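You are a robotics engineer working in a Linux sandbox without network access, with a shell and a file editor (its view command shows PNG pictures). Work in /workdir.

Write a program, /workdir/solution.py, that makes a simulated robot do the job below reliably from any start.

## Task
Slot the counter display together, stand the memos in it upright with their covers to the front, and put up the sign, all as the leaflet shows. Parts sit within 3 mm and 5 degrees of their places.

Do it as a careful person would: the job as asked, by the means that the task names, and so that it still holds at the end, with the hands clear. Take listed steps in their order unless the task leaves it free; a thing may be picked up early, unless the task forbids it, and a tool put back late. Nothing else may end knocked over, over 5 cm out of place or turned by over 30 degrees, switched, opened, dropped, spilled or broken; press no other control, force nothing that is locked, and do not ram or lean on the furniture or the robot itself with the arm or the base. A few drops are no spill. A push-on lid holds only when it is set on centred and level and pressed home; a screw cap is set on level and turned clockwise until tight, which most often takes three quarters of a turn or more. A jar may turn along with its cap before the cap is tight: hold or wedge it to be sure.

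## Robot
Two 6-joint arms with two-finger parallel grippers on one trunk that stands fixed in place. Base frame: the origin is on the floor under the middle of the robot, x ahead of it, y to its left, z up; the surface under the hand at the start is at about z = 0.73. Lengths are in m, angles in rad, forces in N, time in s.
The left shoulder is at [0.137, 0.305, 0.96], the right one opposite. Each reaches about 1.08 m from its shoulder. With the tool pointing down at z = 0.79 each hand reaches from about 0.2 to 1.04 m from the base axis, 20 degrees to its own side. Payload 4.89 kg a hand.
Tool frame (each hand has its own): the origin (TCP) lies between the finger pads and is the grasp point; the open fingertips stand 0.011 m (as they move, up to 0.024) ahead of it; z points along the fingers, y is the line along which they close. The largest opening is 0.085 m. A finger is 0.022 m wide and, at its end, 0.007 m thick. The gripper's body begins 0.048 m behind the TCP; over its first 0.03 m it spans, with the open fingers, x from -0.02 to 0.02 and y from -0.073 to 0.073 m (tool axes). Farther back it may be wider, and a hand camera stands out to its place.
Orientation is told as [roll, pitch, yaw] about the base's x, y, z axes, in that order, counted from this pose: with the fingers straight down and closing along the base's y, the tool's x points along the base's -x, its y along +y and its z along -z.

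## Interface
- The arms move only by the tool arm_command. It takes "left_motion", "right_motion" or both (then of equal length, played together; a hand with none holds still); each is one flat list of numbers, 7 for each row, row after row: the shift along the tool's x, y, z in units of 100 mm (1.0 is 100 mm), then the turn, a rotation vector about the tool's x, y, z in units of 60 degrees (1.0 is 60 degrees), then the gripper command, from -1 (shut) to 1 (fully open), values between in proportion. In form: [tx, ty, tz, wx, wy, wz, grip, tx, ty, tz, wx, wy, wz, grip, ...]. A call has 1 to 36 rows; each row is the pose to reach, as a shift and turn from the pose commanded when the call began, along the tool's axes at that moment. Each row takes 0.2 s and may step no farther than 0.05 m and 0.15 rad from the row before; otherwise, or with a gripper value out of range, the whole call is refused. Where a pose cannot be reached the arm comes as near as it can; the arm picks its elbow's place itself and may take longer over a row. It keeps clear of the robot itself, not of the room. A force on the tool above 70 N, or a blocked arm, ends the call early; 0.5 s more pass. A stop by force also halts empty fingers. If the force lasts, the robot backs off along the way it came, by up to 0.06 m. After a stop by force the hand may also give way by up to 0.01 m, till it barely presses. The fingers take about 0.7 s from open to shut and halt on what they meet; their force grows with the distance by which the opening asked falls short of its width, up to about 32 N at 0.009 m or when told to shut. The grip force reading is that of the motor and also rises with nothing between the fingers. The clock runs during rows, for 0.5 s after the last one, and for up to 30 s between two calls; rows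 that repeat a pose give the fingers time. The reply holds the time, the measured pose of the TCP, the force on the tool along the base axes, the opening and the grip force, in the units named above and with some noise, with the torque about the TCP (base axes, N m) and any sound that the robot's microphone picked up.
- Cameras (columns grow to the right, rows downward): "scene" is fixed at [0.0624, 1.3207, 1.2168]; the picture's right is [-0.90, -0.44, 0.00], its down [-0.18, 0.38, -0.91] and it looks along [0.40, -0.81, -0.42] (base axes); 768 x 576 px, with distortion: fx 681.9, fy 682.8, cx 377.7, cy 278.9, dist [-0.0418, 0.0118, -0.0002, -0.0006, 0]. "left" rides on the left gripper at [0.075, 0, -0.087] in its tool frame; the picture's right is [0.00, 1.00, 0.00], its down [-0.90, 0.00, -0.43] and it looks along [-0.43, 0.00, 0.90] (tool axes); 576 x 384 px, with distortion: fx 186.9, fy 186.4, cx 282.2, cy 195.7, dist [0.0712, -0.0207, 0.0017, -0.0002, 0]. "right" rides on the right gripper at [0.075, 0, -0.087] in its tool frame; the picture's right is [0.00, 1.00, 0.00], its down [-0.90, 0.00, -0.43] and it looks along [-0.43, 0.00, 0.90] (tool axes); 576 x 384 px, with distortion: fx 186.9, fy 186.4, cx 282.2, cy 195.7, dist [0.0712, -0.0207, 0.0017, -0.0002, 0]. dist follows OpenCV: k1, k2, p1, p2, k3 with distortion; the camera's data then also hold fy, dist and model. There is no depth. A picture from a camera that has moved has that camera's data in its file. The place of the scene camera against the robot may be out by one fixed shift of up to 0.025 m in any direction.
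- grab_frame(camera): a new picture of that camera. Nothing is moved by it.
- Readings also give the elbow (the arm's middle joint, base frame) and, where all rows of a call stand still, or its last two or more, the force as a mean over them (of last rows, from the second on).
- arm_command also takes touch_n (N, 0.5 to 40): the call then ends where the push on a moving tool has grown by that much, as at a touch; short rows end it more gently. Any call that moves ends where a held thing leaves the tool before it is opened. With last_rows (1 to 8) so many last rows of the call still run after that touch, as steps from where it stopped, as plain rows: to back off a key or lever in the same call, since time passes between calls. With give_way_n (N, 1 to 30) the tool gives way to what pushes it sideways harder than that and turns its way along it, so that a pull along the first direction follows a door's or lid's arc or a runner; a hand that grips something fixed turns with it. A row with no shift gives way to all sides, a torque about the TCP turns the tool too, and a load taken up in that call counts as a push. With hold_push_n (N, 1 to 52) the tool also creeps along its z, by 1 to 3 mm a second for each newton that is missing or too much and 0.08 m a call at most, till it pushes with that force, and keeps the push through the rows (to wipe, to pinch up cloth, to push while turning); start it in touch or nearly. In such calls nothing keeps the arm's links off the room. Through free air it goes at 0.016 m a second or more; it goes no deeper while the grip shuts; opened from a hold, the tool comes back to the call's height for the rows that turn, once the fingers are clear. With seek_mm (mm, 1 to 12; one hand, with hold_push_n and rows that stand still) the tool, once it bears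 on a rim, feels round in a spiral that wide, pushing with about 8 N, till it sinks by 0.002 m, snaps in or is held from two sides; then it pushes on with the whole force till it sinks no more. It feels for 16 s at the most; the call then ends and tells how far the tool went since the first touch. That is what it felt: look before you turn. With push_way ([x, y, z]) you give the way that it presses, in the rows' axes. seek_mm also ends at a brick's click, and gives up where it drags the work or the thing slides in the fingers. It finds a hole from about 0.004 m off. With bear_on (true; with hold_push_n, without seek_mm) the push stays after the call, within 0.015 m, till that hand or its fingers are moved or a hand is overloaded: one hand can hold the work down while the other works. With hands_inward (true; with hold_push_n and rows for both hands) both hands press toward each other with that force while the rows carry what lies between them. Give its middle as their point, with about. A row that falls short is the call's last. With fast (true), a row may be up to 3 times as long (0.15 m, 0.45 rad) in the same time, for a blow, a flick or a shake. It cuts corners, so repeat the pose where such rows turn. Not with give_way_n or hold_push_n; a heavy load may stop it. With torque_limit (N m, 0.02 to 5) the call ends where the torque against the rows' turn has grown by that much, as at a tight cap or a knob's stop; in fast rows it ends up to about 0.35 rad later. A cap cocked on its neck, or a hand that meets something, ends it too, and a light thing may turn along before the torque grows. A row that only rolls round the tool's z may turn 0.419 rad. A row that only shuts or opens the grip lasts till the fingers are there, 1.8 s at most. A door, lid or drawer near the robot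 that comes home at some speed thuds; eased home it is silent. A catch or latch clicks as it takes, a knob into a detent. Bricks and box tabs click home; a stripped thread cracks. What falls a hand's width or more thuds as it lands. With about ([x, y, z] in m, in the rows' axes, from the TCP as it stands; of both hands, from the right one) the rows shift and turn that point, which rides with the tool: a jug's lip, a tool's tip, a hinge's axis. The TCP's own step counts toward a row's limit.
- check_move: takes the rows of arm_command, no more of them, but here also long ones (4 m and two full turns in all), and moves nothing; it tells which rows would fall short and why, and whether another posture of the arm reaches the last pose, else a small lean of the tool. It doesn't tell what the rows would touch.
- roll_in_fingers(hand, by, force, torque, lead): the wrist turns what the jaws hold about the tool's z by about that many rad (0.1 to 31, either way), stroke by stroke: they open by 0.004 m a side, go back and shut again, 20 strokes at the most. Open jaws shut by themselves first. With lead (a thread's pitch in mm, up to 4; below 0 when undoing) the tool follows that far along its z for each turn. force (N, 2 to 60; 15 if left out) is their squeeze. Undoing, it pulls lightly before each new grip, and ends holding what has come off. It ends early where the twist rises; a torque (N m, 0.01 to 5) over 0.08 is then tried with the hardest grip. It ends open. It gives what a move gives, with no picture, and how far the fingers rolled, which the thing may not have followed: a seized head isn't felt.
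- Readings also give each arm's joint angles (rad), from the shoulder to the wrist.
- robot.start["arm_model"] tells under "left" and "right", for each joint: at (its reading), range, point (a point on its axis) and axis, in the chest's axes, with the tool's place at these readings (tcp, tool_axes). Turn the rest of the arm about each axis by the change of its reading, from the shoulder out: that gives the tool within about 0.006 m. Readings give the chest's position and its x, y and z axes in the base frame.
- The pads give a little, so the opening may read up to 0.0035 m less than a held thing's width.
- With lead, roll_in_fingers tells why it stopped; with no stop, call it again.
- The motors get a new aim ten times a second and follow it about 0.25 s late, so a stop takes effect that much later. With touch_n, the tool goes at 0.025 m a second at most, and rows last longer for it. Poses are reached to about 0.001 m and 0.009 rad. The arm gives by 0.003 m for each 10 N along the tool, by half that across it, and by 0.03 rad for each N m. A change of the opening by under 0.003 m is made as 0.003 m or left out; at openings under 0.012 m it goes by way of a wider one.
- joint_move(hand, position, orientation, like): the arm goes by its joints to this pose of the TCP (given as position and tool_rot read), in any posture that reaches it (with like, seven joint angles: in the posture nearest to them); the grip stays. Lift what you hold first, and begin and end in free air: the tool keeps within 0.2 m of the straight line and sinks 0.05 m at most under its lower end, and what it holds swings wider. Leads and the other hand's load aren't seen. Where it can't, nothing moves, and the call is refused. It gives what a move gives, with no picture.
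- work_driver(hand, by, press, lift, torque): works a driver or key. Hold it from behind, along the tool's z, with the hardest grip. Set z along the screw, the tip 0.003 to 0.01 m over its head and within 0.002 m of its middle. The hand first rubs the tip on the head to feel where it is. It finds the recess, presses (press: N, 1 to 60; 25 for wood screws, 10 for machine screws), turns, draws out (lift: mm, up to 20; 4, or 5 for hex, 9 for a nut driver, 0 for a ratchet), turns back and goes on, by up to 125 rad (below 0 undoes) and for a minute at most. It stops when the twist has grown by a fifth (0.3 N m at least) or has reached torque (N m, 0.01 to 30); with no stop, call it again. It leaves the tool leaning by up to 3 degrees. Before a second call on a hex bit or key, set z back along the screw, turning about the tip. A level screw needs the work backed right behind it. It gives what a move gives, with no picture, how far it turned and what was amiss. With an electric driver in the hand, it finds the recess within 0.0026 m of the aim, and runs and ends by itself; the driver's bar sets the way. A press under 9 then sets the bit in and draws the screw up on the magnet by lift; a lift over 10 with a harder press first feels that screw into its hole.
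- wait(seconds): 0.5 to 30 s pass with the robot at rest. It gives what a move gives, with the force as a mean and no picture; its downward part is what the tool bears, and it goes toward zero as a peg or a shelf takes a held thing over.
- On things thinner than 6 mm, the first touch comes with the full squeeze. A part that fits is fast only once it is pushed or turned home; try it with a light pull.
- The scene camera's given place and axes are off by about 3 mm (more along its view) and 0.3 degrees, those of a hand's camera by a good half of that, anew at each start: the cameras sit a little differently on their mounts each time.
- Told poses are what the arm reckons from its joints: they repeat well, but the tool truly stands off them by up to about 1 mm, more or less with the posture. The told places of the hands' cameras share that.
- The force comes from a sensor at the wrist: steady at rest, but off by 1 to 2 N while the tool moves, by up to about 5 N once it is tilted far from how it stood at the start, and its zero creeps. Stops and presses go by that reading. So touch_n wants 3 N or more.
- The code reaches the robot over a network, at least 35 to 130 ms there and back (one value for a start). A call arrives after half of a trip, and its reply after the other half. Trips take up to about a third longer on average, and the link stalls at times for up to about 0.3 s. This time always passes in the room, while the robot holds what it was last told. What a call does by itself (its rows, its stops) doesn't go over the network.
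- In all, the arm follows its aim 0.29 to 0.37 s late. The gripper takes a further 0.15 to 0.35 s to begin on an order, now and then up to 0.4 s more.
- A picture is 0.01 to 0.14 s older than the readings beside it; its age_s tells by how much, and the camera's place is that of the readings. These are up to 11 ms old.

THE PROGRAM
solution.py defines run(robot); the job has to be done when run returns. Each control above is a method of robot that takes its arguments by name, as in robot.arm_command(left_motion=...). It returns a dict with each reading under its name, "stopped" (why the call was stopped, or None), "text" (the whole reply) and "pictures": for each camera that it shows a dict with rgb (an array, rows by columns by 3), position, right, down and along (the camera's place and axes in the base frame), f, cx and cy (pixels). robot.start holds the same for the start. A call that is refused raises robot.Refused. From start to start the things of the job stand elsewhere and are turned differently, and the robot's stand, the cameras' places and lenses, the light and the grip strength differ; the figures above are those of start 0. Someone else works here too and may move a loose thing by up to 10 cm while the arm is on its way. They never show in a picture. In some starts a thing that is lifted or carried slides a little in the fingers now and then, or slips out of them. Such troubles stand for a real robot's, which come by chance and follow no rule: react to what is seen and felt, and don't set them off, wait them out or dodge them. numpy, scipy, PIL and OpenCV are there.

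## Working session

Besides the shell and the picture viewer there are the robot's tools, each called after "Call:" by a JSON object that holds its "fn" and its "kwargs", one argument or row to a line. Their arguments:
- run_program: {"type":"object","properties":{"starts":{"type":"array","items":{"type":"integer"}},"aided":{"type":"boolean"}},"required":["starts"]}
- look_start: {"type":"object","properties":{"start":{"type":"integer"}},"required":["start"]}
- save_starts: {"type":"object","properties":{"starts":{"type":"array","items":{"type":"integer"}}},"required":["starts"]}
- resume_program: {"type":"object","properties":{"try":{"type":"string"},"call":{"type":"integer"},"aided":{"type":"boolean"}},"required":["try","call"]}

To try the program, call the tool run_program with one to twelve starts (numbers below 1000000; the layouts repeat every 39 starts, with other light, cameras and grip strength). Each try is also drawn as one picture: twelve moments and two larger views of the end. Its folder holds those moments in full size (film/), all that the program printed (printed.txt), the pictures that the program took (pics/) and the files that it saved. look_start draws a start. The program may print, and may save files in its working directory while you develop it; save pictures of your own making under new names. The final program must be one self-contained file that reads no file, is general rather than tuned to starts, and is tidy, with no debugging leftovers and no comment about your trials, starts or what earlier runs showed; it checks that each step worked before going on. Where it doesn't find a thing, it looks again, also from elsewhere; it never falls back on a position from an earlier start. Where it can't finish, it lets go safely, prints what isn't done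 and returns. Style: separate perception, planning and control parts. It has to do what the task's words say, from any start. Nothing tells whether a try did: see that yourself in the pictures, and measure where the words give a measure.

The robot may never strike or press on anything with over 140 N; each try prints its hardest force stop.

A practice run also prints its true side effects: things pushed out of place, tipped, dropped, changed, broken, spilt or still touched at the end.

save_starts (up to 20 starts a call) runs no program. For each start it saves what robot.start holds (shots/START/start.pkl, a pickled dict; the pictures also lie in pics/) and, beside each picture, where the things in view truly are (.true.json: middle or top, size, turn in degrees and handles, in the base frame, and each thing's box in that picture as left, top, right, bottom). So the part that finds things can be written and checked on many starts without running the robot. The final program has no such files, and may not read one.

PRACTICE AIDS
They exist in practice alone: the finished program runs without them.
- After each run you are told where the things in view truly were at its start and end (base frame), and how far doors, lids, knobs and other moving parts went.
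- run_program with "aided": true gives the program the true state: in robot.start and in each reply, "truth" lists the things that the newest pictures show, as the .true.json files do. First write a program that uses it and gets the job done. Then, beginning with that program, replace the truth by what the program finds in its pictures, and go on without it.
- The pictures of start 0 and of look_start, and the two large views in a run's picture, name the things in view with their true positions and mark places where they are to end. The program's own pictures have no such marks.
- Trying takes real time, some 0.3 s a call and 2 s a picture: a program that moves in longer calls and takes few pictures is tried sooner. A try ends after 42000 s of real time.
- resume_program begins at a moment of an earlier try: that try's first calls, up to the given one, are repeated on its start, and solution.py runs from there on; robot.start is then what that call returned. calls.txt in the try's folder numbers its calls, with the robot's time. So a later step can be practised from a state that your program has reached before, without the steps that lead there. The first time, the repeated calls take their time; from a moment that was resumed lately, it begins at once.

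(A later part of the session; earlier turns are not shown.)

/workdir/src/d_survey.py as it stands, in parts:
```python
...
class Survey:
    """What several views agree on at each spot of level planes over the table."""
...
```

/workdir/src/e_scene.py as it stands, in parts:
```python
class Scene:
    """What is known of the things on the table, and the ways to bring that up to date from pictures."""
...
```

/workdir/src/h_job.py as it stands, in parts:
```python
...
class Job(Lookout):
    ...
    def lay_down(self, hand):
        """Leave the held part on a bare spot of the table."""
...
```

Call:
{"fn": "run_program", "kwargs": {
  "starts": [2,8,10,23,27,31,6,13,1,12,25,124],
  "aided": true
}}

```text
start 2: the program ran to its end; ended at 570 s after 250 calls; force stops 0; side effects: none; picture: runs/024_start2/film.png
truly, at the start (base frame, m): display base middle [0.488, 0.553, 0.766], turned -78.0 degrees; slotted upright middle [0.331, 0.611, 0.789], turned -81.0 degrees; slotted upright middle [0.337, 0.571, 0.789], turned -81.0 degrees; slotted upright middle [0.343, 0.532, 0.789], turned -81.0 degrees; slotted upright middle [0.349, 0.492, 0.789], turned -81.0 degrees; name rail middle [0.513, 0.817, 0.756], turned 24.0 degrees; slotted rail middle [0.498, 0.85, 0.756], turned 24.0 degrees; slotted rail middle [0.483, 0.883, 0.756], turned 24.0 degrees; slotted rail middle [0.468, 0.916, 0.756], turned 24.0 degrees; pocket memo middle [0.56, 0.312, 0.799], turned -96.0 degrees; pocket memo middle [0.452, 0.075, 0.799], turned -63.0 degrees; pocket memo middle [0.476, 0.321, 0.799], turned -96.0 degrees; pocket memo middle [0.527, 0.113, 0.799], turned -63.0 degrees; pocket memo middle [0.434, 0.326, 0.799], turned -96.0 degrees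; pocket memo middle [0.601, 0.308, 0.799], turned -96.0 degrees; pocket memo middle [0.49, 0.094, 0.799], turned -63.0 degrees
truly, at the end (base frame, m): display base middle [0.488, 0.553, 0.766], turned -78.0 degrees; slotted upright middle [0.461, 0.682, 0.787], turned -78.0 degrees; slotted upright middle [0.342, 0.542, 0.789], turned -81.0 degrees; slotted upright middle [0.457, 0.491, 0.756], turned 179.0 degrees; slotted upright middle [0.407, 0.497, 0.783], turned -180.0 degrees; name rail middle [0.513, 0.817, 0.756], turned 24.0 degrees; slotted rail middle [0.498, 0.85, 0.756], turned 24.0 degrees; slotted rail middle [0.483, 0.883, 0.756], turned 24.0 degrees; slotted rail middle [0.468, 0.916, 0.756], turned 24.0 degrees; pocket memo middle [0.56, 0.312, 0.799], turned -96.0 degrees; pocket memo middle [0.452, 0.075, 0.799], turned -63.0 degrees; pocket memo middle [0.476, 0.321, 0.799], turned -96.0 degrees; pocket memo middle [0.527, 0.113, 0.799], turned -63.0 degrees; pocket memo middle [0.434, 0.326, 0.799], turned -96.0 degrees; pocket memo middle [0.601, 0.308, 0.799], turned -96.0 degrees; pocket memo middle [0.49, 0.094, 0.799], turned -63.0 degrees
upright 2: the arm has fallen short of its aim
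upright 2: the part met something over its seat
upright 2: the part met something over its seat
upright 2: the part met something over its seat
upright 2: the part met something over its seat
upright 2: the part met something over its seat
SKIPPED upright 2
clearing away: the arm has fallen short of its aim
clearing away: the arm has fallen short of its aim
clearing away: the arm has fallen short of its aim
clearing away: the arm has fallen short of its aim
Not done: upright 2, upright 3, upright 4, name rail, rail 1, rail 2, rail 3, orange memo of row 1, teal memo of row 1, purple memo of row 1, orange memo of row 2, teal memo of row 2, purple memo of row 2, orange memo of row 3, teal memo of row 3, purple memo of row 3, sign

start 8: the program ran to its end; ended at 2504 s after 1261 calls; force stops 0; side effects: none; picture: runs/024_start8/film.png
truly, at the start (base frame, m): display base middle [0.637, 0.43, 0.766], turned -91.0 degrees; slotted upright middle [0.465, 0.511, 0.789], turned -81.0 degrees; slotted upright middle [0.472, 0.471, 0.789], turned -81.0 degrees; slotted upright middle [0.478, 0.432, 0.789], turned -81.0 degrees; slotted upright middle [0.485, 0.392, 0.789], turned -81.0 degrees; name rail middle [0.532, 0.676, 0.756], turned 8.0 degrees; slotted rail middle [0.527, 0.712, 0.756], turned 8.0 degrees; slotted rail middle [0.522, 0.748, 0.756], turned 8.0 degrees; slotted rail middle [0.518, 0.783, 0.756], turned 8.0 degrees; pocket memo middle [0.6, 0.203, 0.799], turned -94.0 degrees; pocket memo middle [0.517, 0.047, 0.799], turned -75.0 degrees; pocket memo middle [0.516, 0.209, 0.799], turned -94.0 degrees; pocket memo middle [0.599, 0.068, 0.799], turned -75.0 degrees; pocket memo middle [0.474, 0.211, 0.799], turned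 -94.0 degrees; pocket memo middle [0.642, 0.201, 0.799], turned -94.0 degrees; pocket memo middle [0.558, 0.058, 0.799], turned -75.0 degrees
truly, at the end (base frame, m): display base middle [0.637, 0.43, 0.766], turned -91.0 degrees; slotted upright middle [0.639, 0.561, 0.787], turned -91.0 degrees; slotted upright middle [0.636, 0.386, 0.787], turned -91.0 degrees; slotted upright middle [0.635, 0.297, 0.787], turned -91.0 degrees; slotted upright middle [0.637, 0.474, 0.787], turned -91.0 degrees; name rail middle [0.608, 0.43, 0.762], turned -91.0 degrees; slotted rail middle [0.646, 0.429, 0.822], turned -91.0 degrees; slotted rail middle [0.665, 0.429, 0.822], turned -91.0 degrees; slotted rail middle [0.628, 0.43, 0.792], turned 89.0 degrees; pocket memo middle [0.62, 0.517, 0.805], turned -90.0 degrees; pocket memo middle [0.637, 0.43, 0.835], turned -91.0 degrees; pocket memo middle [0.637, 0.34, 0.835], turned -90.0 degrees; pocket memo middle [0.657, 0.517, 0.865], turned -90.0 degrees; pocket memo middle [0.619, 0.43, 0.805], turned -90.0 degrees; pocket memo middle [0.618, 0.342, 0.805], turned -91.0 degrees; pocket memo middle [0.638, 0.518, 0.835], turned -91.0 degrees
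upright 3: the leaflet was hard to see
rail 3: the part cannot be brought to its seat as it is held
orange memo of row 1: the fingers met something
sign: the part is not to be found
sign: the part is not to be found
sign: the part is not to be found
sign: the part is not to be found
sign: the part is not to be found
sign: the part is not to be found
SKIPPED sign
Not done: sign

start 10: the program ran to its end; ended at 706 s after 541 calls; force stops 0; side effects: w show upright1 on the floor; picture: runs/024_start10/film.png
truly, at the start (base frame, m): display base middle [0.516, 0.52, 0.766], turned -121.0 degrees; slotted upright middle [0.327, 0.602, 0.789], turned -87.0 degrees; slotted upright middle [0.329, 0.562, 0.789], turned -87.0 degrees; slotted upright middle [0.331, 0.522, 0.789], turned -87.0 degrees; slotted upright middle [0.333, 0.482, 0.789], turned -87.0 degrees; name rail middle [0.519, 0.791, 0.756], turned -12.0 degrees; slotted rail middle [0.526, 0.826, 0.756], turned -12.0 degrees; slotted rail middle [0.534, 0.861, 0.756], turned -12.0 degrees; slotted rail middle [0.542, 0.896, 0.756], turned -12.0 degrees; pocket memo middle [0.539, 0.273, 0.799], turned -100.0 degrees; pocket memo middle [0.404, 0.148, 0.799], turned -101.0 degrees; pocket memo middle [0.457, 0.287, 0.799], turned -100.0 degrees; pocket memo middle [0.486, 0.132, 0.799], turned -101.0 degrees; pocket memo middle [0.415, 0.294, 0.799], turned -100.0 degrees; pocket memo middle [0.581, 0.265, 0.799], turned -100.0 degrees; pocket memo middle [0.445, 0.14, 0.799], turned -101.0 degrees
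truly, at the end (base frame, m): display base middle [0.516, 0.52, 0.766], turned -121.0 degrees; slotted upright middle [0.583, 0.633, 0.787], turned -121.0 degrees; slotted upright middle [0.421, 0.552, 0.752], turned 158.0 degrees; slotted upright middle [0.421, 0.603, 0.75], turned 165.0 degrees; name rail middle [0.519, 0.791, 0.756], turned -12.0 degrees; slotted rail middle [0.526, 0.826, 0.756], turned -12.0 degrees; slotted rail middle [0.534, 0.861, 0.756], turned -12.0 degrees; slotted rail middle [0.542, 0.896, 0.756], turned -12.0 degrees; pocket memo middle [0.539, 0.273, 0.799], turned -100.0 degrees; pocket memo middle [0.404, 0.148, 0.799], turned -101.0 degrees; pocket memo middle [0.457, 0.287, 0.799], turned -100.0 degrees; pocket memo middle [0.486, 0.132, 0.799], turned -101.0 degrees; pocket memo middle [0.415, 0.294, 0.799], turned -100.0 degrees; pocket memo middle [0.581, 0.265, 0.799], turned -100.0 degrees; pocket memo middle [0.445, 0.14, 0.799], turned -101.0 degrees; pocket memo middle [0.528, 0.123, 0.799], turned -101.0 degrees
upright 2: the upright rack has been moved
upright 2: the part met something over its seat
upright 2: the part met something over its seat
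upright 2: the part met something over its seat
upright 2: the part met something over its seat
upright 2: the part met something over its seat
SKIPPED upright 2
clearing away: the upright rack was hard to see
clearing away: the part does not go back into its rack
clearing away: the part does not go back into its rack
clearing away: the part does not go back into its rack
Not done: upright 2, upright 3, upright 4, name rail, rail 1, rail 2, rail 3, orange memo of row 1, teal memo of row 1, purple memo of row 1, orange memo of row 2, teal memo of row 2, purple memo of row 2, orange memo of row 3, teal memo of row 3, purple memo of row 3, sign

start 23: the program ran to its end; ended at 436 s after 226 calls; force stops 0; side effects: none; picture: runs/024_start23/film.png
truly, at the start (base frame, m): display base middle [0.626, 0.455, 0.766], turned 91.0 degrees; slotted upright middle [0.512, 0.536, 0.789], turned -106.0 degrees; slotted upright middle [0.501, 0.497, 0.789], turned -106.0 degrees; slotted upright middle [0.49, 0.459, 0.789], turned -106.0 degrees; slotted upright middle [0.479, 0.42, 0.789], turned -106.0 degrees; name rail middle [0.721, 0.751, 0.756], turned 10.0 degrees; slotted rail middle [0.715, 0.786, 0.756], turned 10.0 degrees; slotted rail middle [0.709, 0.822, 0.756], turned 10.0 degrees; slotted rail middle [0.703, 0.857, 0.756], turned 10.0 degrees; pocket memo middle [0.632, 0.223, 0.799], turned -94.0 degrees; pocket memo middle [0.514, 0.125, 0.799], turned -90.0 degrees; pocket memo middle [0.549, 0.229, 0.799], turned -94.0 degrees; pocket memo middle [0.598, 0.124, 0.799], turned -90.0 degrees; pocket memo middle [0.507, 0.232, 0.799], turned -94.0 degrees; pocket memo middle [0.674, 0.22, 0.799], turned -94.0 degrees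; pocket memo middle [0.556, 0.124, 0.799], turned -90.0 degrees
truly, at the end (base frame, m): display base middle [0.626, 0.455, 0.766], turned 91.0 degrees; slotted upright middle [0.628, 0.323, 0.787], turned 91.0 degrees; slotted upright middle [0.627, 0.411, 0.787], turned 91.0 degrees; slotted upright middle [0.625, 0.499, 0.787], turned 91.0 degrees; slotted upright middle [0.535, 0.352, 0.745], turned -176.0 degrees; name rail middle [0.721, 0.751, 0.756], turned 10.0 degrees; slotted rail middle [0.715, 0.786, 0.756], turned 10.0 degrees; slotted rail middle [0.709, 0.822, 0.756], turned 10.0 degrees; slotted rail middle [0.703, 0.857, 0.756], turned 10.0 degrees; pocket memo middle [0.632, 0.223, 0.799], turned -94.0 degrees; pocket memo middle [0.514, 0.125, 0.799], turned -90.0 degrees; pocket memo middle [0.549, 0.229, 0.799], turned -94.0 degrees; pocket memo middle [0.598, 0.124, 0.799], turned -90.0 degrees; pocket memo middle [0.507, 0.232, 0.799], turned -94.0 degrees; pocket memo middle [0.674, 0.22, 0.799], turned -94.0 degrees; pocket memo middle [0.556, 0.124, 0.799], turned -90.0 degrees
upright 4: no hand can bring the part to its seat
upright 4: no hand can bring the part to its seat
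upright 4: no hand can bring the part to its seat
upright 4: no hand can bring the part to its seat
upright 4: no hand can bring the part to its seat
upright 4: no hand can bring the part to its seat
upright 4: no hand can bring the part to its seat
SKIPPED upright 4
Not done: upright 4, name rail, rail 1, rail 2, rail 3, orange memo of row 1, teal memo of row 1, purple memo of row 1, orange memo of row 2, teal memo of row 2, purple memo of row 2, orange memo of row 3, teal memo of row 3, purple memo of row 3, sign

start 27: the program ran to its end; ended at 1982 s after 1127 calls; force stops 0; side effects: none; picture: runs/024_start27/film.png
truly, at the start (base frame, m): display base middle [0.548, 0.42, 0.766], turned -115.0 degrees; slotted upright middle [0.366, 0.445, 0.789], turned -88.0 degrees; slotted upright middle [0.367, 0.405, 0.789], turned -88.0 degrees; slotted upright middle [0.369, 0.366, 0.789], turned -88.0 degrees; slotted upright middle [0.37, 0.326, 0.789], turned -88.0 degrees; name rail middle [0.5, 0.67, 0.756], turned -18.0 degrees; slotted rail middle [0.511, 0.704, 0.756], turned -18.0 degrees; slotted rail middle [0.522, 0.738, 0.756], turned -18.0 degrees; slotted rail middle [0.533, 0.773, 0.756], turned -18.0 degrees; pocket memo middle [0.496, 0.165, 0.799], turned -89.0 degrees; pocket memo middle [0.482, 0.054, 0.799], turned -95.0 degrees; pocket memo middle [0.412, 0.164, 0.799], turned -89.0 degrees; pocket memo middle [0.566, 0.046, 0.799], turned -95.0 degrees; pocket memo middle [0.37, 0.163, 0.799], turned -89.0 degrees; pocket memo middle [0.538, 0.165, 0.799], turned -89.0 degrees; pocket memo middle [0.524, 0.05, 0.799], turned -95.0 degrees
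truly, at the end (base frame, m): display base middle [0.548, 0.42, 0.766], turned -115.0 degrees; slotted upright middle [0.605, 0.54, 0.787], turned -115.0 degrees; slotted upright middle [0.491, 0.301, 0.787], turned -115.0 degrees; slotted upright middle [0.529, 0.381, 0.787], turned -115.0 degrees; slotted upright middle [0.567, 0.46, 0.787], turned -115.0 degrees; name rail middle [0.522, 0.433, 0.762], turned -115.0 degrees; slotted rail middle [0.556, 0.416, 0.822], turned -115.0 degrees; slotted rail middle [0.574, 0.408, 0.822], turned -115.0 degrees; slotted rail middle [0.539, 0.424, 0.792], turned -115.0 degrees; pocket memo middle [0.566, 0.508, 0.805], turned -116.0 degrees; pocket memo middle [0.565, 0.412, 0.865], turned -116.0 degrees; pocket memo middle [0.509, 0.34, 0.835], turned -116.0 degrees; pocket memo middle [0.584, 0.5, 0.835], turned -116.0 degrees; pocket memo middle [0.531, 0.429, 0.805], turned -116.0 degrees; pocket memo middle [0.492, 0.349, 0.805], turned -115.0 degrees; pocket memo middle [0.602, 0.493, 0.865], turned -116.0 degrees
rail 3: the part cannot be brought to its seat as it is held
orange memo of row 2: the memo has left the fingers
teal memo of row 2: the fingers met something
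teal memo of row 2: the part cannot be brought to its seat as it is held
teal memo of row 2: the part has to be taken anew
purple memo of row 2: the memo has left the fingers
The display is complete.

start 31: the program ran to its end; ended at 1982 s after 1116 calls; force stops 0; side effects: none; picture: runs/024_start31/film.png
truly, at the start (base frame, m): display base middle [0.468, 0.597, 0.766], turned -116.0 degrees; slotted upright middle [0.293, 0.671, 0.789], turned -93.0 degrees; slotted upright middle [0.291, 0.631, 0.789], turned -93.0 degrees; slotted upright middle [0.289, 0.591, 0.789], turned -93.0 degrees; slotted upright middle [0.287, 0.551, 0.789], turned -93.0 degrees; name rail middle [0.524, 0.845, 0.756], turned 1.0 degrees; slotted rail middle [0.523, 0.881, 0.756], turned 1.0 degrees; slotted rail middle [0.523, 0.917, 0.756], turned 1.0 degrees; slotted rail middle [0.522, 0.953, 0.756], turned 1.0 degrees; pocket memo middle [0.382, 0.351, 0.799], turned -87.0 degrees; pocket memo middle [0.372, 0.18, 0.799], turned -101.0 degrees; pocket memo middle [0.298, 0.347, 0.799], turned -87.0 degrees; pocket memo middle [0.455, 0.165, 0.799], turned -101.0 degrees; pocket memo middle [0.256, 0.344, 0.799], turned -87.0 degrees; pocket memo middle [0.424, 0.353, 0.799], turned -87.0 degrees; pocket memo middle [0.414, 0.173, 0.799], turned -101.0 degrees
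truly, at the end (base frame, m): display base middle [0.468, 0.597, 0.766], turned -116.0 degrees; slotted upright middle [0.525, 0.716, 0.787], turned -116.0 degrees; slotted upright middle [0.487, 0.637, 0.787], turned -115.0 degrees; slotted upright middle [0.411, 0.478, 0.787], turned -115.0 degrees; slotted upright middle [0.449, 0.558, 0.787], turned -115.0 degrees; name rail middle [0.443, 0.61, 0.762], turned -116.0 degrees; slotted rail middle [0.477, 0.593, 0.822], turned -116.0 degrees; slotted rail middle [0.493, 0.585, 0.822], turned -116.0 degrees; slotted rail middle [0.459, 0.601, 0.792], turned -116.0 degrees; pocket memo middle [0.488, 0.686, 0.805], turned -115.0 degrees; pocket memo middle [0.451, 0.604, 0.805], turned -116.0 degrees; pocket memo middle [0.448, 0.51, 0.865], turned -115.0 degrees; pocket memo middle [0.523, 0.669, 0.865], turned -115.0 degrees; pocket memo middle [0.485, 0.589, 0.865], turned -116.0 degrees; pocket memo middle [0.412, 0.528, 0.805], turned -115.0 degrees; pocket memo middle [0.506, 0.676, 0.835], turned -116.0 degrees
rail 1: the rail has left the fingers
sign: the sign has left the fingers
The display is complete.

start 6: the program ran to its end; ended at 743 s after 321 calls; force stops 0; side effects: none; picture: runs/024_start6/film.png
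truly, at the start (base frame, m): display base middle [0.856, 0.183, 0.766], turned -47.0 degrees; slotted upright middle [0.723, 0.174, 0.789], turned -127.0 degrees; slotted upright middle [0.699, 0.142, 0.789], turned -127.0 degrees; slotted upright middle [0.675, 0.11, 0.789], turned -127.0 degrees; slotted upright middle [0.651, 0.078, 0.789], turned -127.0 degrees; name rail middle [1.0, 0.233, 0.756], turned -38.0 degrees; slotted rail middle [1.022, 0.262, 0.756], turned -38.0 degrees; slotted rail middle [1.045, 0.29, 0.756], turned -38.0 degrees; slotted rail middle [1.067, 0.318, 0.756], turned -38.0 degrees; pocket memo middle [0.735, -0.108, 0.799], turned -99.0 degrees; pocket memo middle [0.41, -0.214, 0.799], turned -113.0 degrees; pocket memo middle [0.652, -0.095, 0.799], turned -99.0 degrees; pocket memo middle [0.487, -0.247, 0.799], turned -113.0 degrees; pocket memo middle [0.611, -0.089, 0.799], turned -99.0 degrees; pocket memo middle [0.777, -0.114, 0.799], turned -99.0 degrees; pocket memo middle [0.448, -0.231, 0.799], turned -113.0 degrees
truly, at the end (base frame, m): display base middle [0.834, 0.158, 0.766], turned -72.0 degrees; slotted upright middle [0.719, 0.251, 0.739], turned -162.0 degrees; slotted upright middle [0.794, 0.283, 0.787], turned -72.0 degrees; slotted upright middle [0.847, 0.116, 0.787], turned -72.0 degrees; slotted upright middle [0.821, 0.199, 0.787], turned -72.0 degrees; name rail middle [1.0, 0.233, 0.756], turned -38.0 degrees; slotted rail middle [1.022, 0.262, 0.756], turned -38.0 degrees; slotted rail middle [1.045, 0.29, 0.756], turned -38.0 degrees; slotted rail middle [1.067, 0.318, 0.756], turned -38.0 degrees; pocket memo middle [0.735, -0.108, 0.799], turned -99.0 degrees; pocket memo middle [0.41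, -0.214, 0.799], turned -113.0 degrees; pocket memo middle [0.652, -0.095, 0.799], turned -99.0 degrees; pocket memo middle [0.487, -0.247, 0.799], turned -113.0 degrees; pocket memo middle [0.611, -0.089, 0.799], turned -99.0 degrees; pocket memo middle [0.777, -0.114, 0.799], turned -99.0 degrees; pocket memo middle [0.448, -0.231, 0.799], turned -113.0 degrees
upright 1: the part is not to be found
upright 1: the part is not to be found
upright 4: no hand can bring the part to its seat
upright 4: no hand can bring the part to its seat
upright 4: no hand can bring the part to its seat
upright 4: no hand can bring the part to its seat
upright 4: no hand can bring the part to its seat
upright 4: no hand can bring the part to its seat
upright 4: no hand can bring the part to its seat
SKIPPED upright 4
Not done: upright 4, name rail, rail 1, rail 2, rail 3, orange memo of row 1, teal memo of row 1, purple memo of row 1, orange memo of row 2, teal memo of row 2, purple memo of row 2, orange memo of row 3, teal memo of row 3, purple memo of row 3, sign

start 13: the program ran to its end; ended at 269 s after 126 calls; force stops 0; side effects: w show upright0 is still touched; picture: runs/024_start13/film.png
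truly, at the start (base frame, m): display base middle [0.87, 0.047, 0.766], turned -125.0 degrees; slotted upright middle [0.741, 0.233, 0.789], turned -154.0 degrees; slotted upright middle [0.705, 0.215, 0.789], turned -154.0 degrees; slotted upright middle [0.669, 0.198, 0.789], turned -154.0 degrees; slotted upright middle [0.633, 0.181, 0.789], turned -154.0 degrees; name rail middle [0.974, 0.272, 0.756], turned -54.0 degrees; slotted rail middle [1.003, 0.293, 0.756], turned -54.0 degrees; slotted rail middle [1.032, 0.315, 0.756], turned -54.0 degrees; slotted rail middle [1.061, 0.336, 0.756], turned -54.0 degrees; pocket memo middle [0.584, -0.048, 0.799], turned -152.0 degrees; pocket memo middle [0.427, -0.133, 0.799], turned -121.0 degrees; pocket memo middle [0.545, 0.026, 0.799], turned -152.0 degrees; pocket memo middle [0.499, -0.177, 0.799], turned -121.0 degrees; pocket memo middle [0.526, 0.063, 0.799], turned -152.0 degrees; pocket memo middle [0.604, -0.086, 0.799], turned -152.0 degrees; pocket memo middle [0.463, -0.155, 0.799], turned -121.0 degrees
truly, at the end (base frame, m): display base middle [0.829, 0.062, 0.766], turned -123.0 degrees; slotted upright middle [0.65, -0.201, 1.171], turned 150.0 degrees; slotted upright middle [0.705, 0.215, 0.789], turned -154.0 degrees; slotted upright middle [0.669, 0.198, 0.789], turned -154.0 degrees; slotted upright middle [0.633, 0.18, 0.789], turned -154.0 degrees; name rail middle [0.974, 0.272, 0.756], turned -54.0 degrees; slotted rail middle [1.003, 0.293, 0.756], turned -54.0 degrees; slotted rail middle [1.032, 0.315, 0.756], turned -54.0 degrees; slotted rail middle [1.061, 0.336, 0.756], turned -54.0 degrees; pocket memo middle [0.584, -0.048, 0.799], turned -152.0 degrees; pocket memo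 middle [0.427, -0.133, 0.799], turned -121.0 degrees; pocket memo middle [0.545, 0.026, 0.799], turned -152.0 degrees; pocket memo middle [0.499, -0.177, 0.799], turned -121.0 degrees; pocket memo middle [0.526, 0.063, 0.799], turned -152.0 degrees; pocket memo middle [0.604, -0.086, 0.799], turned -152.0 degrees; pocket memo middle [0.463, -0.155, 0.799], turned -121.0 degrees
upright 1: the arm was stopped on its way
upright 1: there is no free way for the arm
upright 1: there is no free way for the arm
upright 1: there is no free way for the arm
upright 1: there is no free way for the arm
upright 1: there is no free way for the arm
SKIPPED upright 1
clearing away: there is no free way for the arm
clearing away: there is no free way for the arm
clearing away: there is no free way for the arm
clearing away: there is no free way for the arm
clearing away: there is no free way for the arm
clearing away: there is no free way for the arm
clearing away: there is no free way for the arm
Not done: upright 1, upright 2, upright 3, upright 4, name rail, rail 1, rail 2, rail 3, orange memo of row 1, teal memo of row 1, purple memo of row 1, orange memo of row 2, teal memo of row 2, purple memo of row 2, orange memo of row 3, teal memo of row 3, purple memo of row 3, sign

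start 1: the program ran to its end; ended at 1718 s after 703 calls; force stops 0; side effects: none; picture: runs/024_start1/film.png
truly, at the start (base frame, m): display base middle [0.832, -0.041, 0.766], turned 53.0 degrees; slotted upright middle [0.777, 0.08, 0.789], turned -153.0 degrees; slotted upright middle [0.741, 0.061, 0.789], turned -153.0 degrees; slotted upright middle [0.706, 0.043, 0.789], turned -153.0 degrees; slotted upright middle [0.67, 0.025, 0.789], turned -153.0 degrees; name rail middle [0.926, 0.202, 0.756], turned -50.0 degrees; slotted rail middle [0.954, 0.225, 0.756], turned -50.0 degrees; slotted rail middle [0.981, 0.248, 0.756], turned -50.0 degrees; slotted rail middle [1.009, 0.271, 0.756], turned -50.0 degrees; pocket memo middle [0.593, -0.221, 0.799], turned -136.0 degrees; pocket memo middle [0.479, -0.313, 0.799], turned -110.0 degrees; pocket memo middle [0.534, -0.161, 0.799], turned -136.0 degrees; pocket memo middle [0.557, -0.343, 0.799], turned -110.0 degrees; pocket memo middle [0.505, -0.131, 0.799], turned -136.0 degrees; pocket memo middle [0.623, -0.25, 0.799], turned -136.0 degrees; pocket memo middle [0.518, -0.328, 0.799], turned -110.0 degrees
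truly, at the end (base frame, m): display base middle [0.791, -0.048, 0.766], turned 47.0 degrees; slotted upright middle [0.701, -0.144, 0.787], turned 47.0 degrees; slotted upright middle [0.821, -0.016, 0.787], turned 47.0 degrees; slotted upright middle [0.881, 0.049, 0.787], turned 47.0 degrees; slotted upright middle [0.761, -0.08, 0.787], turned 47.0 degrees; name rail middle [0.811, -0.067, 0.762], turned 47.0 degrees; slotted rail middle [0.967, 0.234, 0.755], turned -50.0 degrees; slotted rail middle [0.982, 0.249, 0.756], turned -50.0 degrees; slotted rail middle [0.798, -0.054, 0.792], turned 47.0 degrees; pocket memo middle [0.593, -0.221, 0.799], turned -136.0 degrees; pocket memo middle [0.479, -0.313, 0.799], turned -110.0 degrees; pocket memo middle [0.534, -0.161, 0.799], turned -136.0 degrees; pocket memo middle [0.557, -0.343, 0.799], turned -110.0 degrees; pocket memo middle [0.505, -0.131, 0.799], turned -136.0 degrees; pocket memo middle [0.623, -0.25, 0.799], turned -136.0 degrees; pocket memo middle [0.518, -0.328, 0.799], turned -110.0 degrees
upright 4: the part is not to be found
upright 4: the part is not to be found
rail 2: no hand can bring the part to its seat
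rail 2: no hand can bring the part to its seat
rail 2: no hand can bring the part to its seat
rail 2: no hand can bring the part to its seat
rail 2: no hand can bring the part to its seat
rail 2: no hand can bring the part to its seat
rail 2: no hand can bring the part to its seat
SKIPPED rail 2
Not done: rail 2, rail 3, orange memo of row 1, teal memo of row 1, purple memo of row 1, orange memo of row 2, teal memo of row 2, purple memo of row 2, orange memo of row 3, teal memo of row 3, purple memo of row 3, sign

start 12: the program ran to its end; ended at 1412 s after 906 calls; force stops 0; side effects: none; picture: runs/024_start12/film.png
truly, at the start (base frame, m): display base middle [0.817, -0.131, 0.766], turned -126.0 degrees; slotted upright middle [0.713, 0.023, 0.789], turned -120.0 degrees; slotted upright middle [0.693, -0.011, 0.789], turned -120.0 degrees; slotted upright middle [0.673, -0.046, 0.789], turned -120.0 degrees; slotted upright middle [0.654, -0.081, 0.789], turned -120.0 degrees; name rail middle [0.959, 0.105, 0.756], turned -34.0 degrees; slotted rail middle [0.979, 0.134, 0.756], turned -34.0 degrees; slotted rail middle [0.999, 0.164, 0.756], turned -34.0 degrees; slotted rail middle [1.02, 0.194, 0.756], turned -34.0 degrees; pocket memo middle [0.631, -0.309, 0.799], turned -144.0 degrees; pocket memo middle [0.522, -0.355, 0.799], turned -173.0 degrees; pocket memo middle [0.582, -0.241, 0.799], turned -144.0 degrees; pocket memo middle [0.533, -0.438, 0.799], turned -173.0 degrees; pocket memo middle [0.557, -0.207, 0.799], turned -144.0 degrees; pocket memo middle [0.655, -0.343, 0.799], turned -144.0 degrees; pocket memo middle [0.528, -0.397, 0.799], turned -173.0 degrees
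truly, at the end (base frame, m): display base middle [0.785, -0.109, 0.766], turned -102.0 degrees; slotted upright middle [0.814, 0.02, 0.787], turned -102.0 degrees; slotted upright middle [0.776, -0.152, 0.787], turned -103.0 degrees; slotted upright middle [0.756, -0.238, 0.787], turned -103.0 degrees; slotted upright middle [0.795, -0.066, 0.787], turned -102.0 degrees; name rail middle [0.757, -0.103, 0.762], turned -103.0 degrees; slotted rail middle [0.776, -0.107, 0.792], turned -103.0 degrees; slotted rail middle [0.813, -0.116, 0.822], turned -103.0 degrees; slotted rail middle [0.794, -0.112, 0.822], turned -103.0 degrees; pocket memo middle [0.692, -0.129, 0.776], turned 123.0 degrees; pocket memo middle [0.523, -0.358, 0.8], turned -173.0 degrees; pocket memo middle [0.462, -0.279, 0.734], turned 122.0 degrees; pocket memo middle [0.533, -0.438, 0.799], turned -173.0 degrees; pocket memo middle [0.433, -0.246, 0.742], turned 122.0 degrees; pocket memo middle [0.692, -0.151, 0.781], turned 141.0 degrees; pocket memo middle [0.528, -0.397, 0.799], turned -173.0 degrees
upright 4: there is no free way for the arm
orange memo of row 1: the long memo rack is not to be found
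orange memo of row 1: the part does not go in
orange memo of row 1: the part does not go in
orange memo of row 1: the part does not go in
orange memo of row 1: the part does not go in
orange memo of row 1: the part does not go in
SKIPPED orange memo of row 1
clearing away: the long memo rack is not to be found
clearing away: the long memo rack is not to be found
clearing away: the long memo rack is not to be found
clearing away: the long memo rack is not to be found
Not done: orange memo of row 1, teal memo of row 1, purple memo of row 1, orange memo of row 2, teal memo of row 2, purple memo of row 2, orange memo of row 3, teal memo of row 3, purple memo of row 3, sign

start 25: the program ran to its end; ended at 675 s after 283 calls; force stops 0; side effects: none; picture: runs/024_start25/film.png
truly, at the start (base frame, m): display base middle [0.853, -0.065, 0.766], turned -113.0 degrees; slotted upright middle [0.769, 0.192, 0.789], turned -130.0 degrees; slotted upright middle [0.743, 0.161, 0.789], turned -130.0 degrees; slotted upright middle [0.717, 0.131, 0.789], turned -130.0 degrees; slotted upright middle [0.691, 0.1, 0.789], turned -130.0 degrees; name rail middle [1.03, 0.194, 0.756], turned -37.0 degrees; slotted rail middle [1.051, 0.223, 0.756], turned -37.0 degrees; slotted rail middle [1.073, 0.251, 0.756], turned -37.0 degrees; slotted rail middle [1.095, 0.28, 0.756], turned -37.0 degrees; pocket memo middle [0.634, -0.192, 0.799], turned -143.0 degrees; pocket memo middle [0.416, -0.181, 0.799], turned -129.0 degrees; pocket memo middle [0.583, -0.125, 0.799], turned -143.0 degrees; pocket memo middle [0.481, -0.235, 0.799], turned -129.0 degrees; pocket memo middle [0.558, -0.091, 0.799], turned -143.0 degrees; pocket memo middle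 [0.659, -0.226, 0.799], turned -143.0 degrees; pocket memo middle [0.449, -0.208, 0.799], turned -129.0 degrees
truly, at the end (base frame, m): display base middle [0.812, -0.062, 0.766], turned -90.0 degrees; slotted upright middle [0.812, 0.07, 0.787], turned -90.0 degrees; slotted upright middle [0.73, 0.071, 0.758], turned -164.0 degrees; slotted upright middle [0.751, 0.145, 0.747], turned 138.0 degrees; slotted upright middle [0.739, 0.022, 0.74], turned 8.0 degrees; name rail middle [1.03, 0.194, 0.756], turned -37.0 degrees; slotted rail middle [1.051, 0.223, 0.756], turned -37.0 degrees; slotted rail middle [1.073, 0.251, 0.756], turned -37.0 degrees; slotted rail middle [1.095, 0.28, 0.756], turned -37.0 degrees; pocket memo middle [0.634, -0.192, 0.799], turned -143.0 degrees; pocket memo middle [0.416, -0.181, 0.799], turned -129.0 degrees; pocket memo middle [0.583, -0.125, 0.799], turned -143.0 degrees; pocket memo middle [0.481, -0.235, 0.799], turned -129.0 degrees; pocket memo middle [0.558, -0.091, 0.799], turned -143.0 degrees; pocket memo middle [0.659, -0.226, 0.799], turned -143.0 degrees; pocket memo middle [0.449, -0.208, 0.799], turned -129.0 degrees
upright 2: the upright has left the fingers
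upright 2: the upright rack has been moved
upright 2: the upright rack was hard to see
upright 2: the part is not to be found
upright 2: the part is not to be found
upright 2: the fingers shut on nothing
SKIPPED upright 2
clearing away: there is no free way for the arm
Not done: upright 2, upright 3, upright 4, name rail, rail 1, rail 2, rail 3, orange memo of row 1, teal memo of row 1, purple memo of row 1, orange memo of row 2, teal memo of row 2, purple memo of row 2, orange memo of row 3, teal memo of row 3, purple memo of row 3, sign

start 124: the program ran to its end; ended at 2377 s after 1302 calls; force stops 0; side effects: none; picture: runs/024_start124/film.png
truly, at the start (base frame, m): display base middle [0.827, -0.062, 0.766], turned -134.0 degrees; slotted upright middle [0.786, 0.094, 0.789], turned -159.0 degrees; slotted upright middle [0.749, 0.08, 0.789], turned -159.0 degrees; slotted upright middle [0.711, 0.065, 0.789], turned -159.0 degrees; slotted upright middle [0.674, 0.051, 0.789], turned -159.0 degrees; name rail middle [0.979, 0.16, 0.756], turned -68.0 degrees; slotted rail middle [1.013, 0.173, 0.756], turned -68.0 degrees; slotted rail middle [1.046, 0.186, 0.756], turned -68.0 degrees; slotted rail middle [1.079, 0.2, 0.756], turned -68.0 degrees; pocket memo middle [0.587, -0.175, 0.799], turned -123.0 degrees; pocket memo middle [0.386, -0.242, 0.799], turned -128.0 degrees; pocket memo middle [0.517, -0.129, 0.799], turned -123.0 degrees; pocket memo middle [0.452, -0.295, 0.799], turned -128.0 degrees; pocket memo middle [0.482, -0.106, 0.799], turned -123.0 degrees; pocket memo middle [0.622, -0.198, 0.799], turned -123.0 degrees; pocket memo middle [0.419, -0.269, 0.799], turned -128.0 degrees
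truly, at the end (base frame, m): display base middle [0.827, -0.062, 0.766], turned -134.0 degrees; slotted upright middle [0.92, 0.032, 0.787], turned -134.0 degrees; slotted upright middle [0.858, -0.031, 0.787], turned -135.0 degrees; slotted upright middle [0.735, -0.157, 0.787], turned -135.0 degrees; slotted upright middle [0.797, -0.094, 0.787], turned -135.0 degrees; name rail middle [0.807, -0.042, 0.762], turned -134.0 degrees; slotted rail middle [0.821, -0.056, 0.792], turned 46.0 degrees; slotted rail middle [0.834, -0.069, 0.822], turned -134.0 degrees; slotted rail middle [0.848, -0.082, 0.822], turned 46.0 degrees; pocket memo middle [0.875, 0.013, 0.805], turned -134.0 degrees; pocket memo middle [0.826, -0.062, 0.835], turned -134.0 degrees; pocket memo middle [0.766, -0.125, 0.835], turned -134.0 degrees; pocket memo middle [0.889, 0.0, 0.835], turned -134.0 degrees; pocket memo middle [0.812, -0.049, 0.805], turned -134.0 degrees; pocket memo middle [0.751, -0.111, 0.805], turned -134.0 degrees; pocket memo middle [0.902, -0.013, 0.865], turned -134.0 degrees
rail 2: the part does not sit in its place
rail 2: the rail rack was hard to see
rail 2: the part does not sit in its place
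rail 3: the rail has left the fingers
orange memo of row 2: the short memo rack has been moved
sign: the fingers met something
sign: the fingers met something
sign: the fingers met something
sign: the fingers met something
sign: the fingers met something
sign: the fingers met something
SKIPPED sign
Not done: sign
```

```bash
cd /workdir
for s in 2 10 23 13; do echo "--- $s"; grep -n -A400 dropping runs/024_start$s/notes.txt | grep -E "dropping|lost part|==|loose|gripped|TROUBLE|handover|drag|DROP |held|stopped|lifted" | head -22 | cut -d- -f2- | cut -c1-150; done
```

```text
--- 2
3.07  0.   -1.62  0.19  2.14]
[106] DROP upright [350.71 488.64 809.98  -1.78   0.02  11.14]
[106] TROUBLE upright 2 DROPPED
[122] lost part 0.73 0.19 [350.22 490.07 752.72 -27.    -2.24   8.53]
[122] == upright 2 left [ 10.     0.   114.85 180.    -0.     0.  ]
[125] loose 0.76 [ 0.02  0.31  0.46  0.09  0.01 -0.05]
[130] gripped 10.00 [ 1.  -0.1  2.5] [ 1.32 -0.16 -0.51  0.11  0.12  0.04]
[143] TROUBLE upright 2 the arm has fallen short of its aim
[150] held 1.93 [-0.12 -0.05 -0.17 -0.3  -0.15  0.03]
[151] stopped stopped in row 6 (left hand): the force on the tool changed by as much as was asked; the commanded pose now lies on the row's line, as f
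[151] TROUBLE upright 2 the part met something over its seat
[160] held 0.45 [-0.15 -0.03 -0.2  -0.14 -0.04  0.1 ]
[161] stopped stopped in row 6 (left hand): the force on the tool changed by as much as was asked; the commanded pose now lies on the row's line, as f
[161] TROUBLE upright 2 the part met something over its seat
[170] held 0.66 [-0.18 -0.03 -0.06 -0.18  0.01  0.08]
[171] stopped stopped in row 6 (left hand): the force on the tool changed by as much as was asked; the commanded pose now lies on the row's line, as f
[171] TROUBLE upright 2 the part met something over its seat
[180] held 0.50 [-0.2  -0.02 -0.18 -0.1  -0.01  0.08]
[181] stopped stopped in row 6 (left hand): the force on the tool changed by as much as was asked; the commanded pose now lies on the row's line, as f
[181] TROUBLE upright 2 the part met something over its seat
[190] held 0.67 [-0.18 -0.02 -0.09 -0.09  0.01  0.09]
[191] stopped stopped in row 6 (left hand): the force on the tool changed by as much as was asked; the commanded pose now lies on the row's line, as f
--- 10
3.27  7.74  0.   -3.22 -0.34  1.72]
[110] DROP upright [328.87 491.9  796.93  -2.9   -0.44   4.38]
[110] TROUBLE upright 2 DROPPED
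[126] lost part 0.67 0.25 [327.99 493.06 753.02 -20.08  -0.44   2.77]
[126] == upright 2 left [ 10.     0.   101.85 180.    -0.     0.  ]
[129] loose 0.78 [ 0.03 -0.03  1.18 -0.04  0.06  0.29]
[134] gripped 10.80 [ 0.4 -0.8  0.7] [ 0.12 -0.35 -1.02  0.53  0.08  0.31]
[148] TROUBLE upright 2 the upright rack has been moved
[155] held 2.11 [ 0.38 -0.03  0.42 -0.23 -0.04  0.12]
[156] stopped stopped in row 6 (left hand): the force on the tool changed by as much as was asked; the commanded pose now lies on the row's line, as f
[156] TROUBLE upright 2 the part met something over its seat
[165] held 0.80 [ 0.27 -0.01  0.27 -0.1  -0.05  0.15]
[166] stopped stopped in row 6 (left hand): the force on the tool changed by as much as was asked; the commanded pose now lies on the row's line, as f
[166] TROUBLE upright 2 the part met something over its seat
[175] held 0.49 [ 0.21  0.    0.19 -0.01 -0.03  0.09]
[176] stopped stopped in row 6 (left hand): the force on the tool changed by as much as was asked; the commanded pose now lies on the row's line, as f
[176] TROUBLE upright 2 the part met something over its seat
[185] held 0.60 [ 0.07  0.    0.26 -0.02  0.08  0.07]
[186] stopped stopped in row 6 (left hand): the force on the tool changed by as much as was asked; the commanded pose now lies on the row's line, as f
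[186] TROUBLE upright 2 the part met something over its seat
[195] held 0.73 [ 0.09 -0.    0.08 -0.01 -0.02  0.06]
[196] stopped stopped in row 6 (left hand): the force on the tool changed by as much as was asked; the commanded pose now lies on the row's line, as f
--- 23
5.13  0.    0.69 -0.04  1.11]
[114] DROP upright [478.91 415.65 812.85   0.78  -0.22 -14.47]
[114] TROUBLE upright 2 DROPPED
[130] lost part 0.62 0.20 [530.13 404.5  745.52  87.99  19.91 -13.06]
[130] == upright 2 left [ 10.     0.   101.85 180.    -0.     0.  ]
[139] gripped 4.00 [0.1 1.1 0.5] [-0.07 -0.05  0.05  0.29 -0.12 -0.29]
[141] lifted [-0.1  0.3 -0.1] 0.77 507 0.76 525
[146] held 1.27 [-0.04  0.02  0.05  0.1   0.06 -0.13]
[150] held 0.86 [-0.    0.02  0.09  0.03  0.02 -0.14]
[157] held 0.57 [ 0.02  0.02 -0.07  0.09 -0.01 -0.06]
[161] held 1.14 [ 0.01  0.03  0.    0.04 -0.01 -0.08]
[165] held 0.59 [ 0.04  0.02  0.08 -0.01 -0.02 -0.07]
[169] held 0.38 [ 0.03  0.02  0.01  0.04  0.03 -0.08]
[174] == upright 3 left [ 10.     0.   101.85 180.    -0.     0.  ]
[183] gripped 4.00 [0.5 0.3 1.3] [ 0.68  0.08 -0.45  0.23  0.04  0.39]
[185] lifted [-0.4  0.8  0.4] 0.80 353 0.80 352
[191] held 0.88 [ 0.02  0.01  0.    0.05  0.01 -0.04]
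[195] held 0.54 [-0.    0.01  0.01  0.07 -0.01 -0.02]
[200] held 0.51 [-0.06  0.02  0.07  0.08  0.07 -0.09]
[204] held 0.64 [-0.04  0.01  0.04 -0.02  0.03 -0.05]
[208] held 0.27 [-0.06  0.01  0.02  0.    0.03 -0.03]
[212] held 0.66 [-0.07  0.    0.03  0.01  0.04  0.02]
--- 13
0.91 -6.3   0.   -4.72  0.82  2.85]
[77] DROP upright [735.35 230.21 806.22  -3.81   3.4  -60.71]
[77] TROUBLE upright 1 DROPPED
[93] lost part 0.68 0.16 [738.23 241.87 757.8  -92.83  53.6  -39.79]
[93] == upright 1 left [  0.    -5.28  28.   -69.28  69.28  69.28]
[96] loose 0.73 [ 0.35 -0.26 -0.07  0.55  0.25  0.09]
[100] gripped 72.70 [ 0.  -0.3  0.1] [ 0.21  0.25 -0.08  0.02 -0.11 -0.06]
[101] handover [ 639.6  -207.59 1059.79    4.01   92.69  -42.88] [  0.     0.   -11.85   0.     0.     0.  ]
[104] stopped stopped in row 2 (right hand): the arm was blocked (forearm on something outside); the commanded pose is now the measured one [ 1.7 -2.7
[104] TROUBLE upright 1 the arm was stopped on its way
[106] handover [ 639.6  -207.59 1059.79    4.01   92.69  -42.88] [  0.     0.   -11.85   0.     0.     0.  ]
[106] TROUBLE upright 1 there is no free way for the arm
[108] handover [ 639.6  -207.59 1059.79    4.01   92.69  -42.88] [  0.     0.   -11.85   0.     0.     0.  ]
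[108] TROUBLE upright 1 there is no free way for the arm
[110] handover [ 639.6  -207.59 1059.79    4.01   92.69  -42.88] [  0.     0.   -11.85   0.     0.     0.  ]
[110] TROUBLE upright 1 there is no free way for the arm
[112] handover [ 639.6  -207.59 1059.79    4.01   92.69  -42.88] [  0.     0.   -11.85   0.     0.     0.  ]
[112] TROUBLE upright 1 there is no free way for the arm
[114] handover [ 639.6  -207.59 1059.79    4.01   92.69  -42.88] [  0.     0.   -11.85   0.     0.     0.  ]
[114] TROUBLE upright 1 there is no free way for the arm
[114] TROUBLE clearing away there is no free way for the arm
[116] TROUBLE clearing away there is no free way for the arm
```

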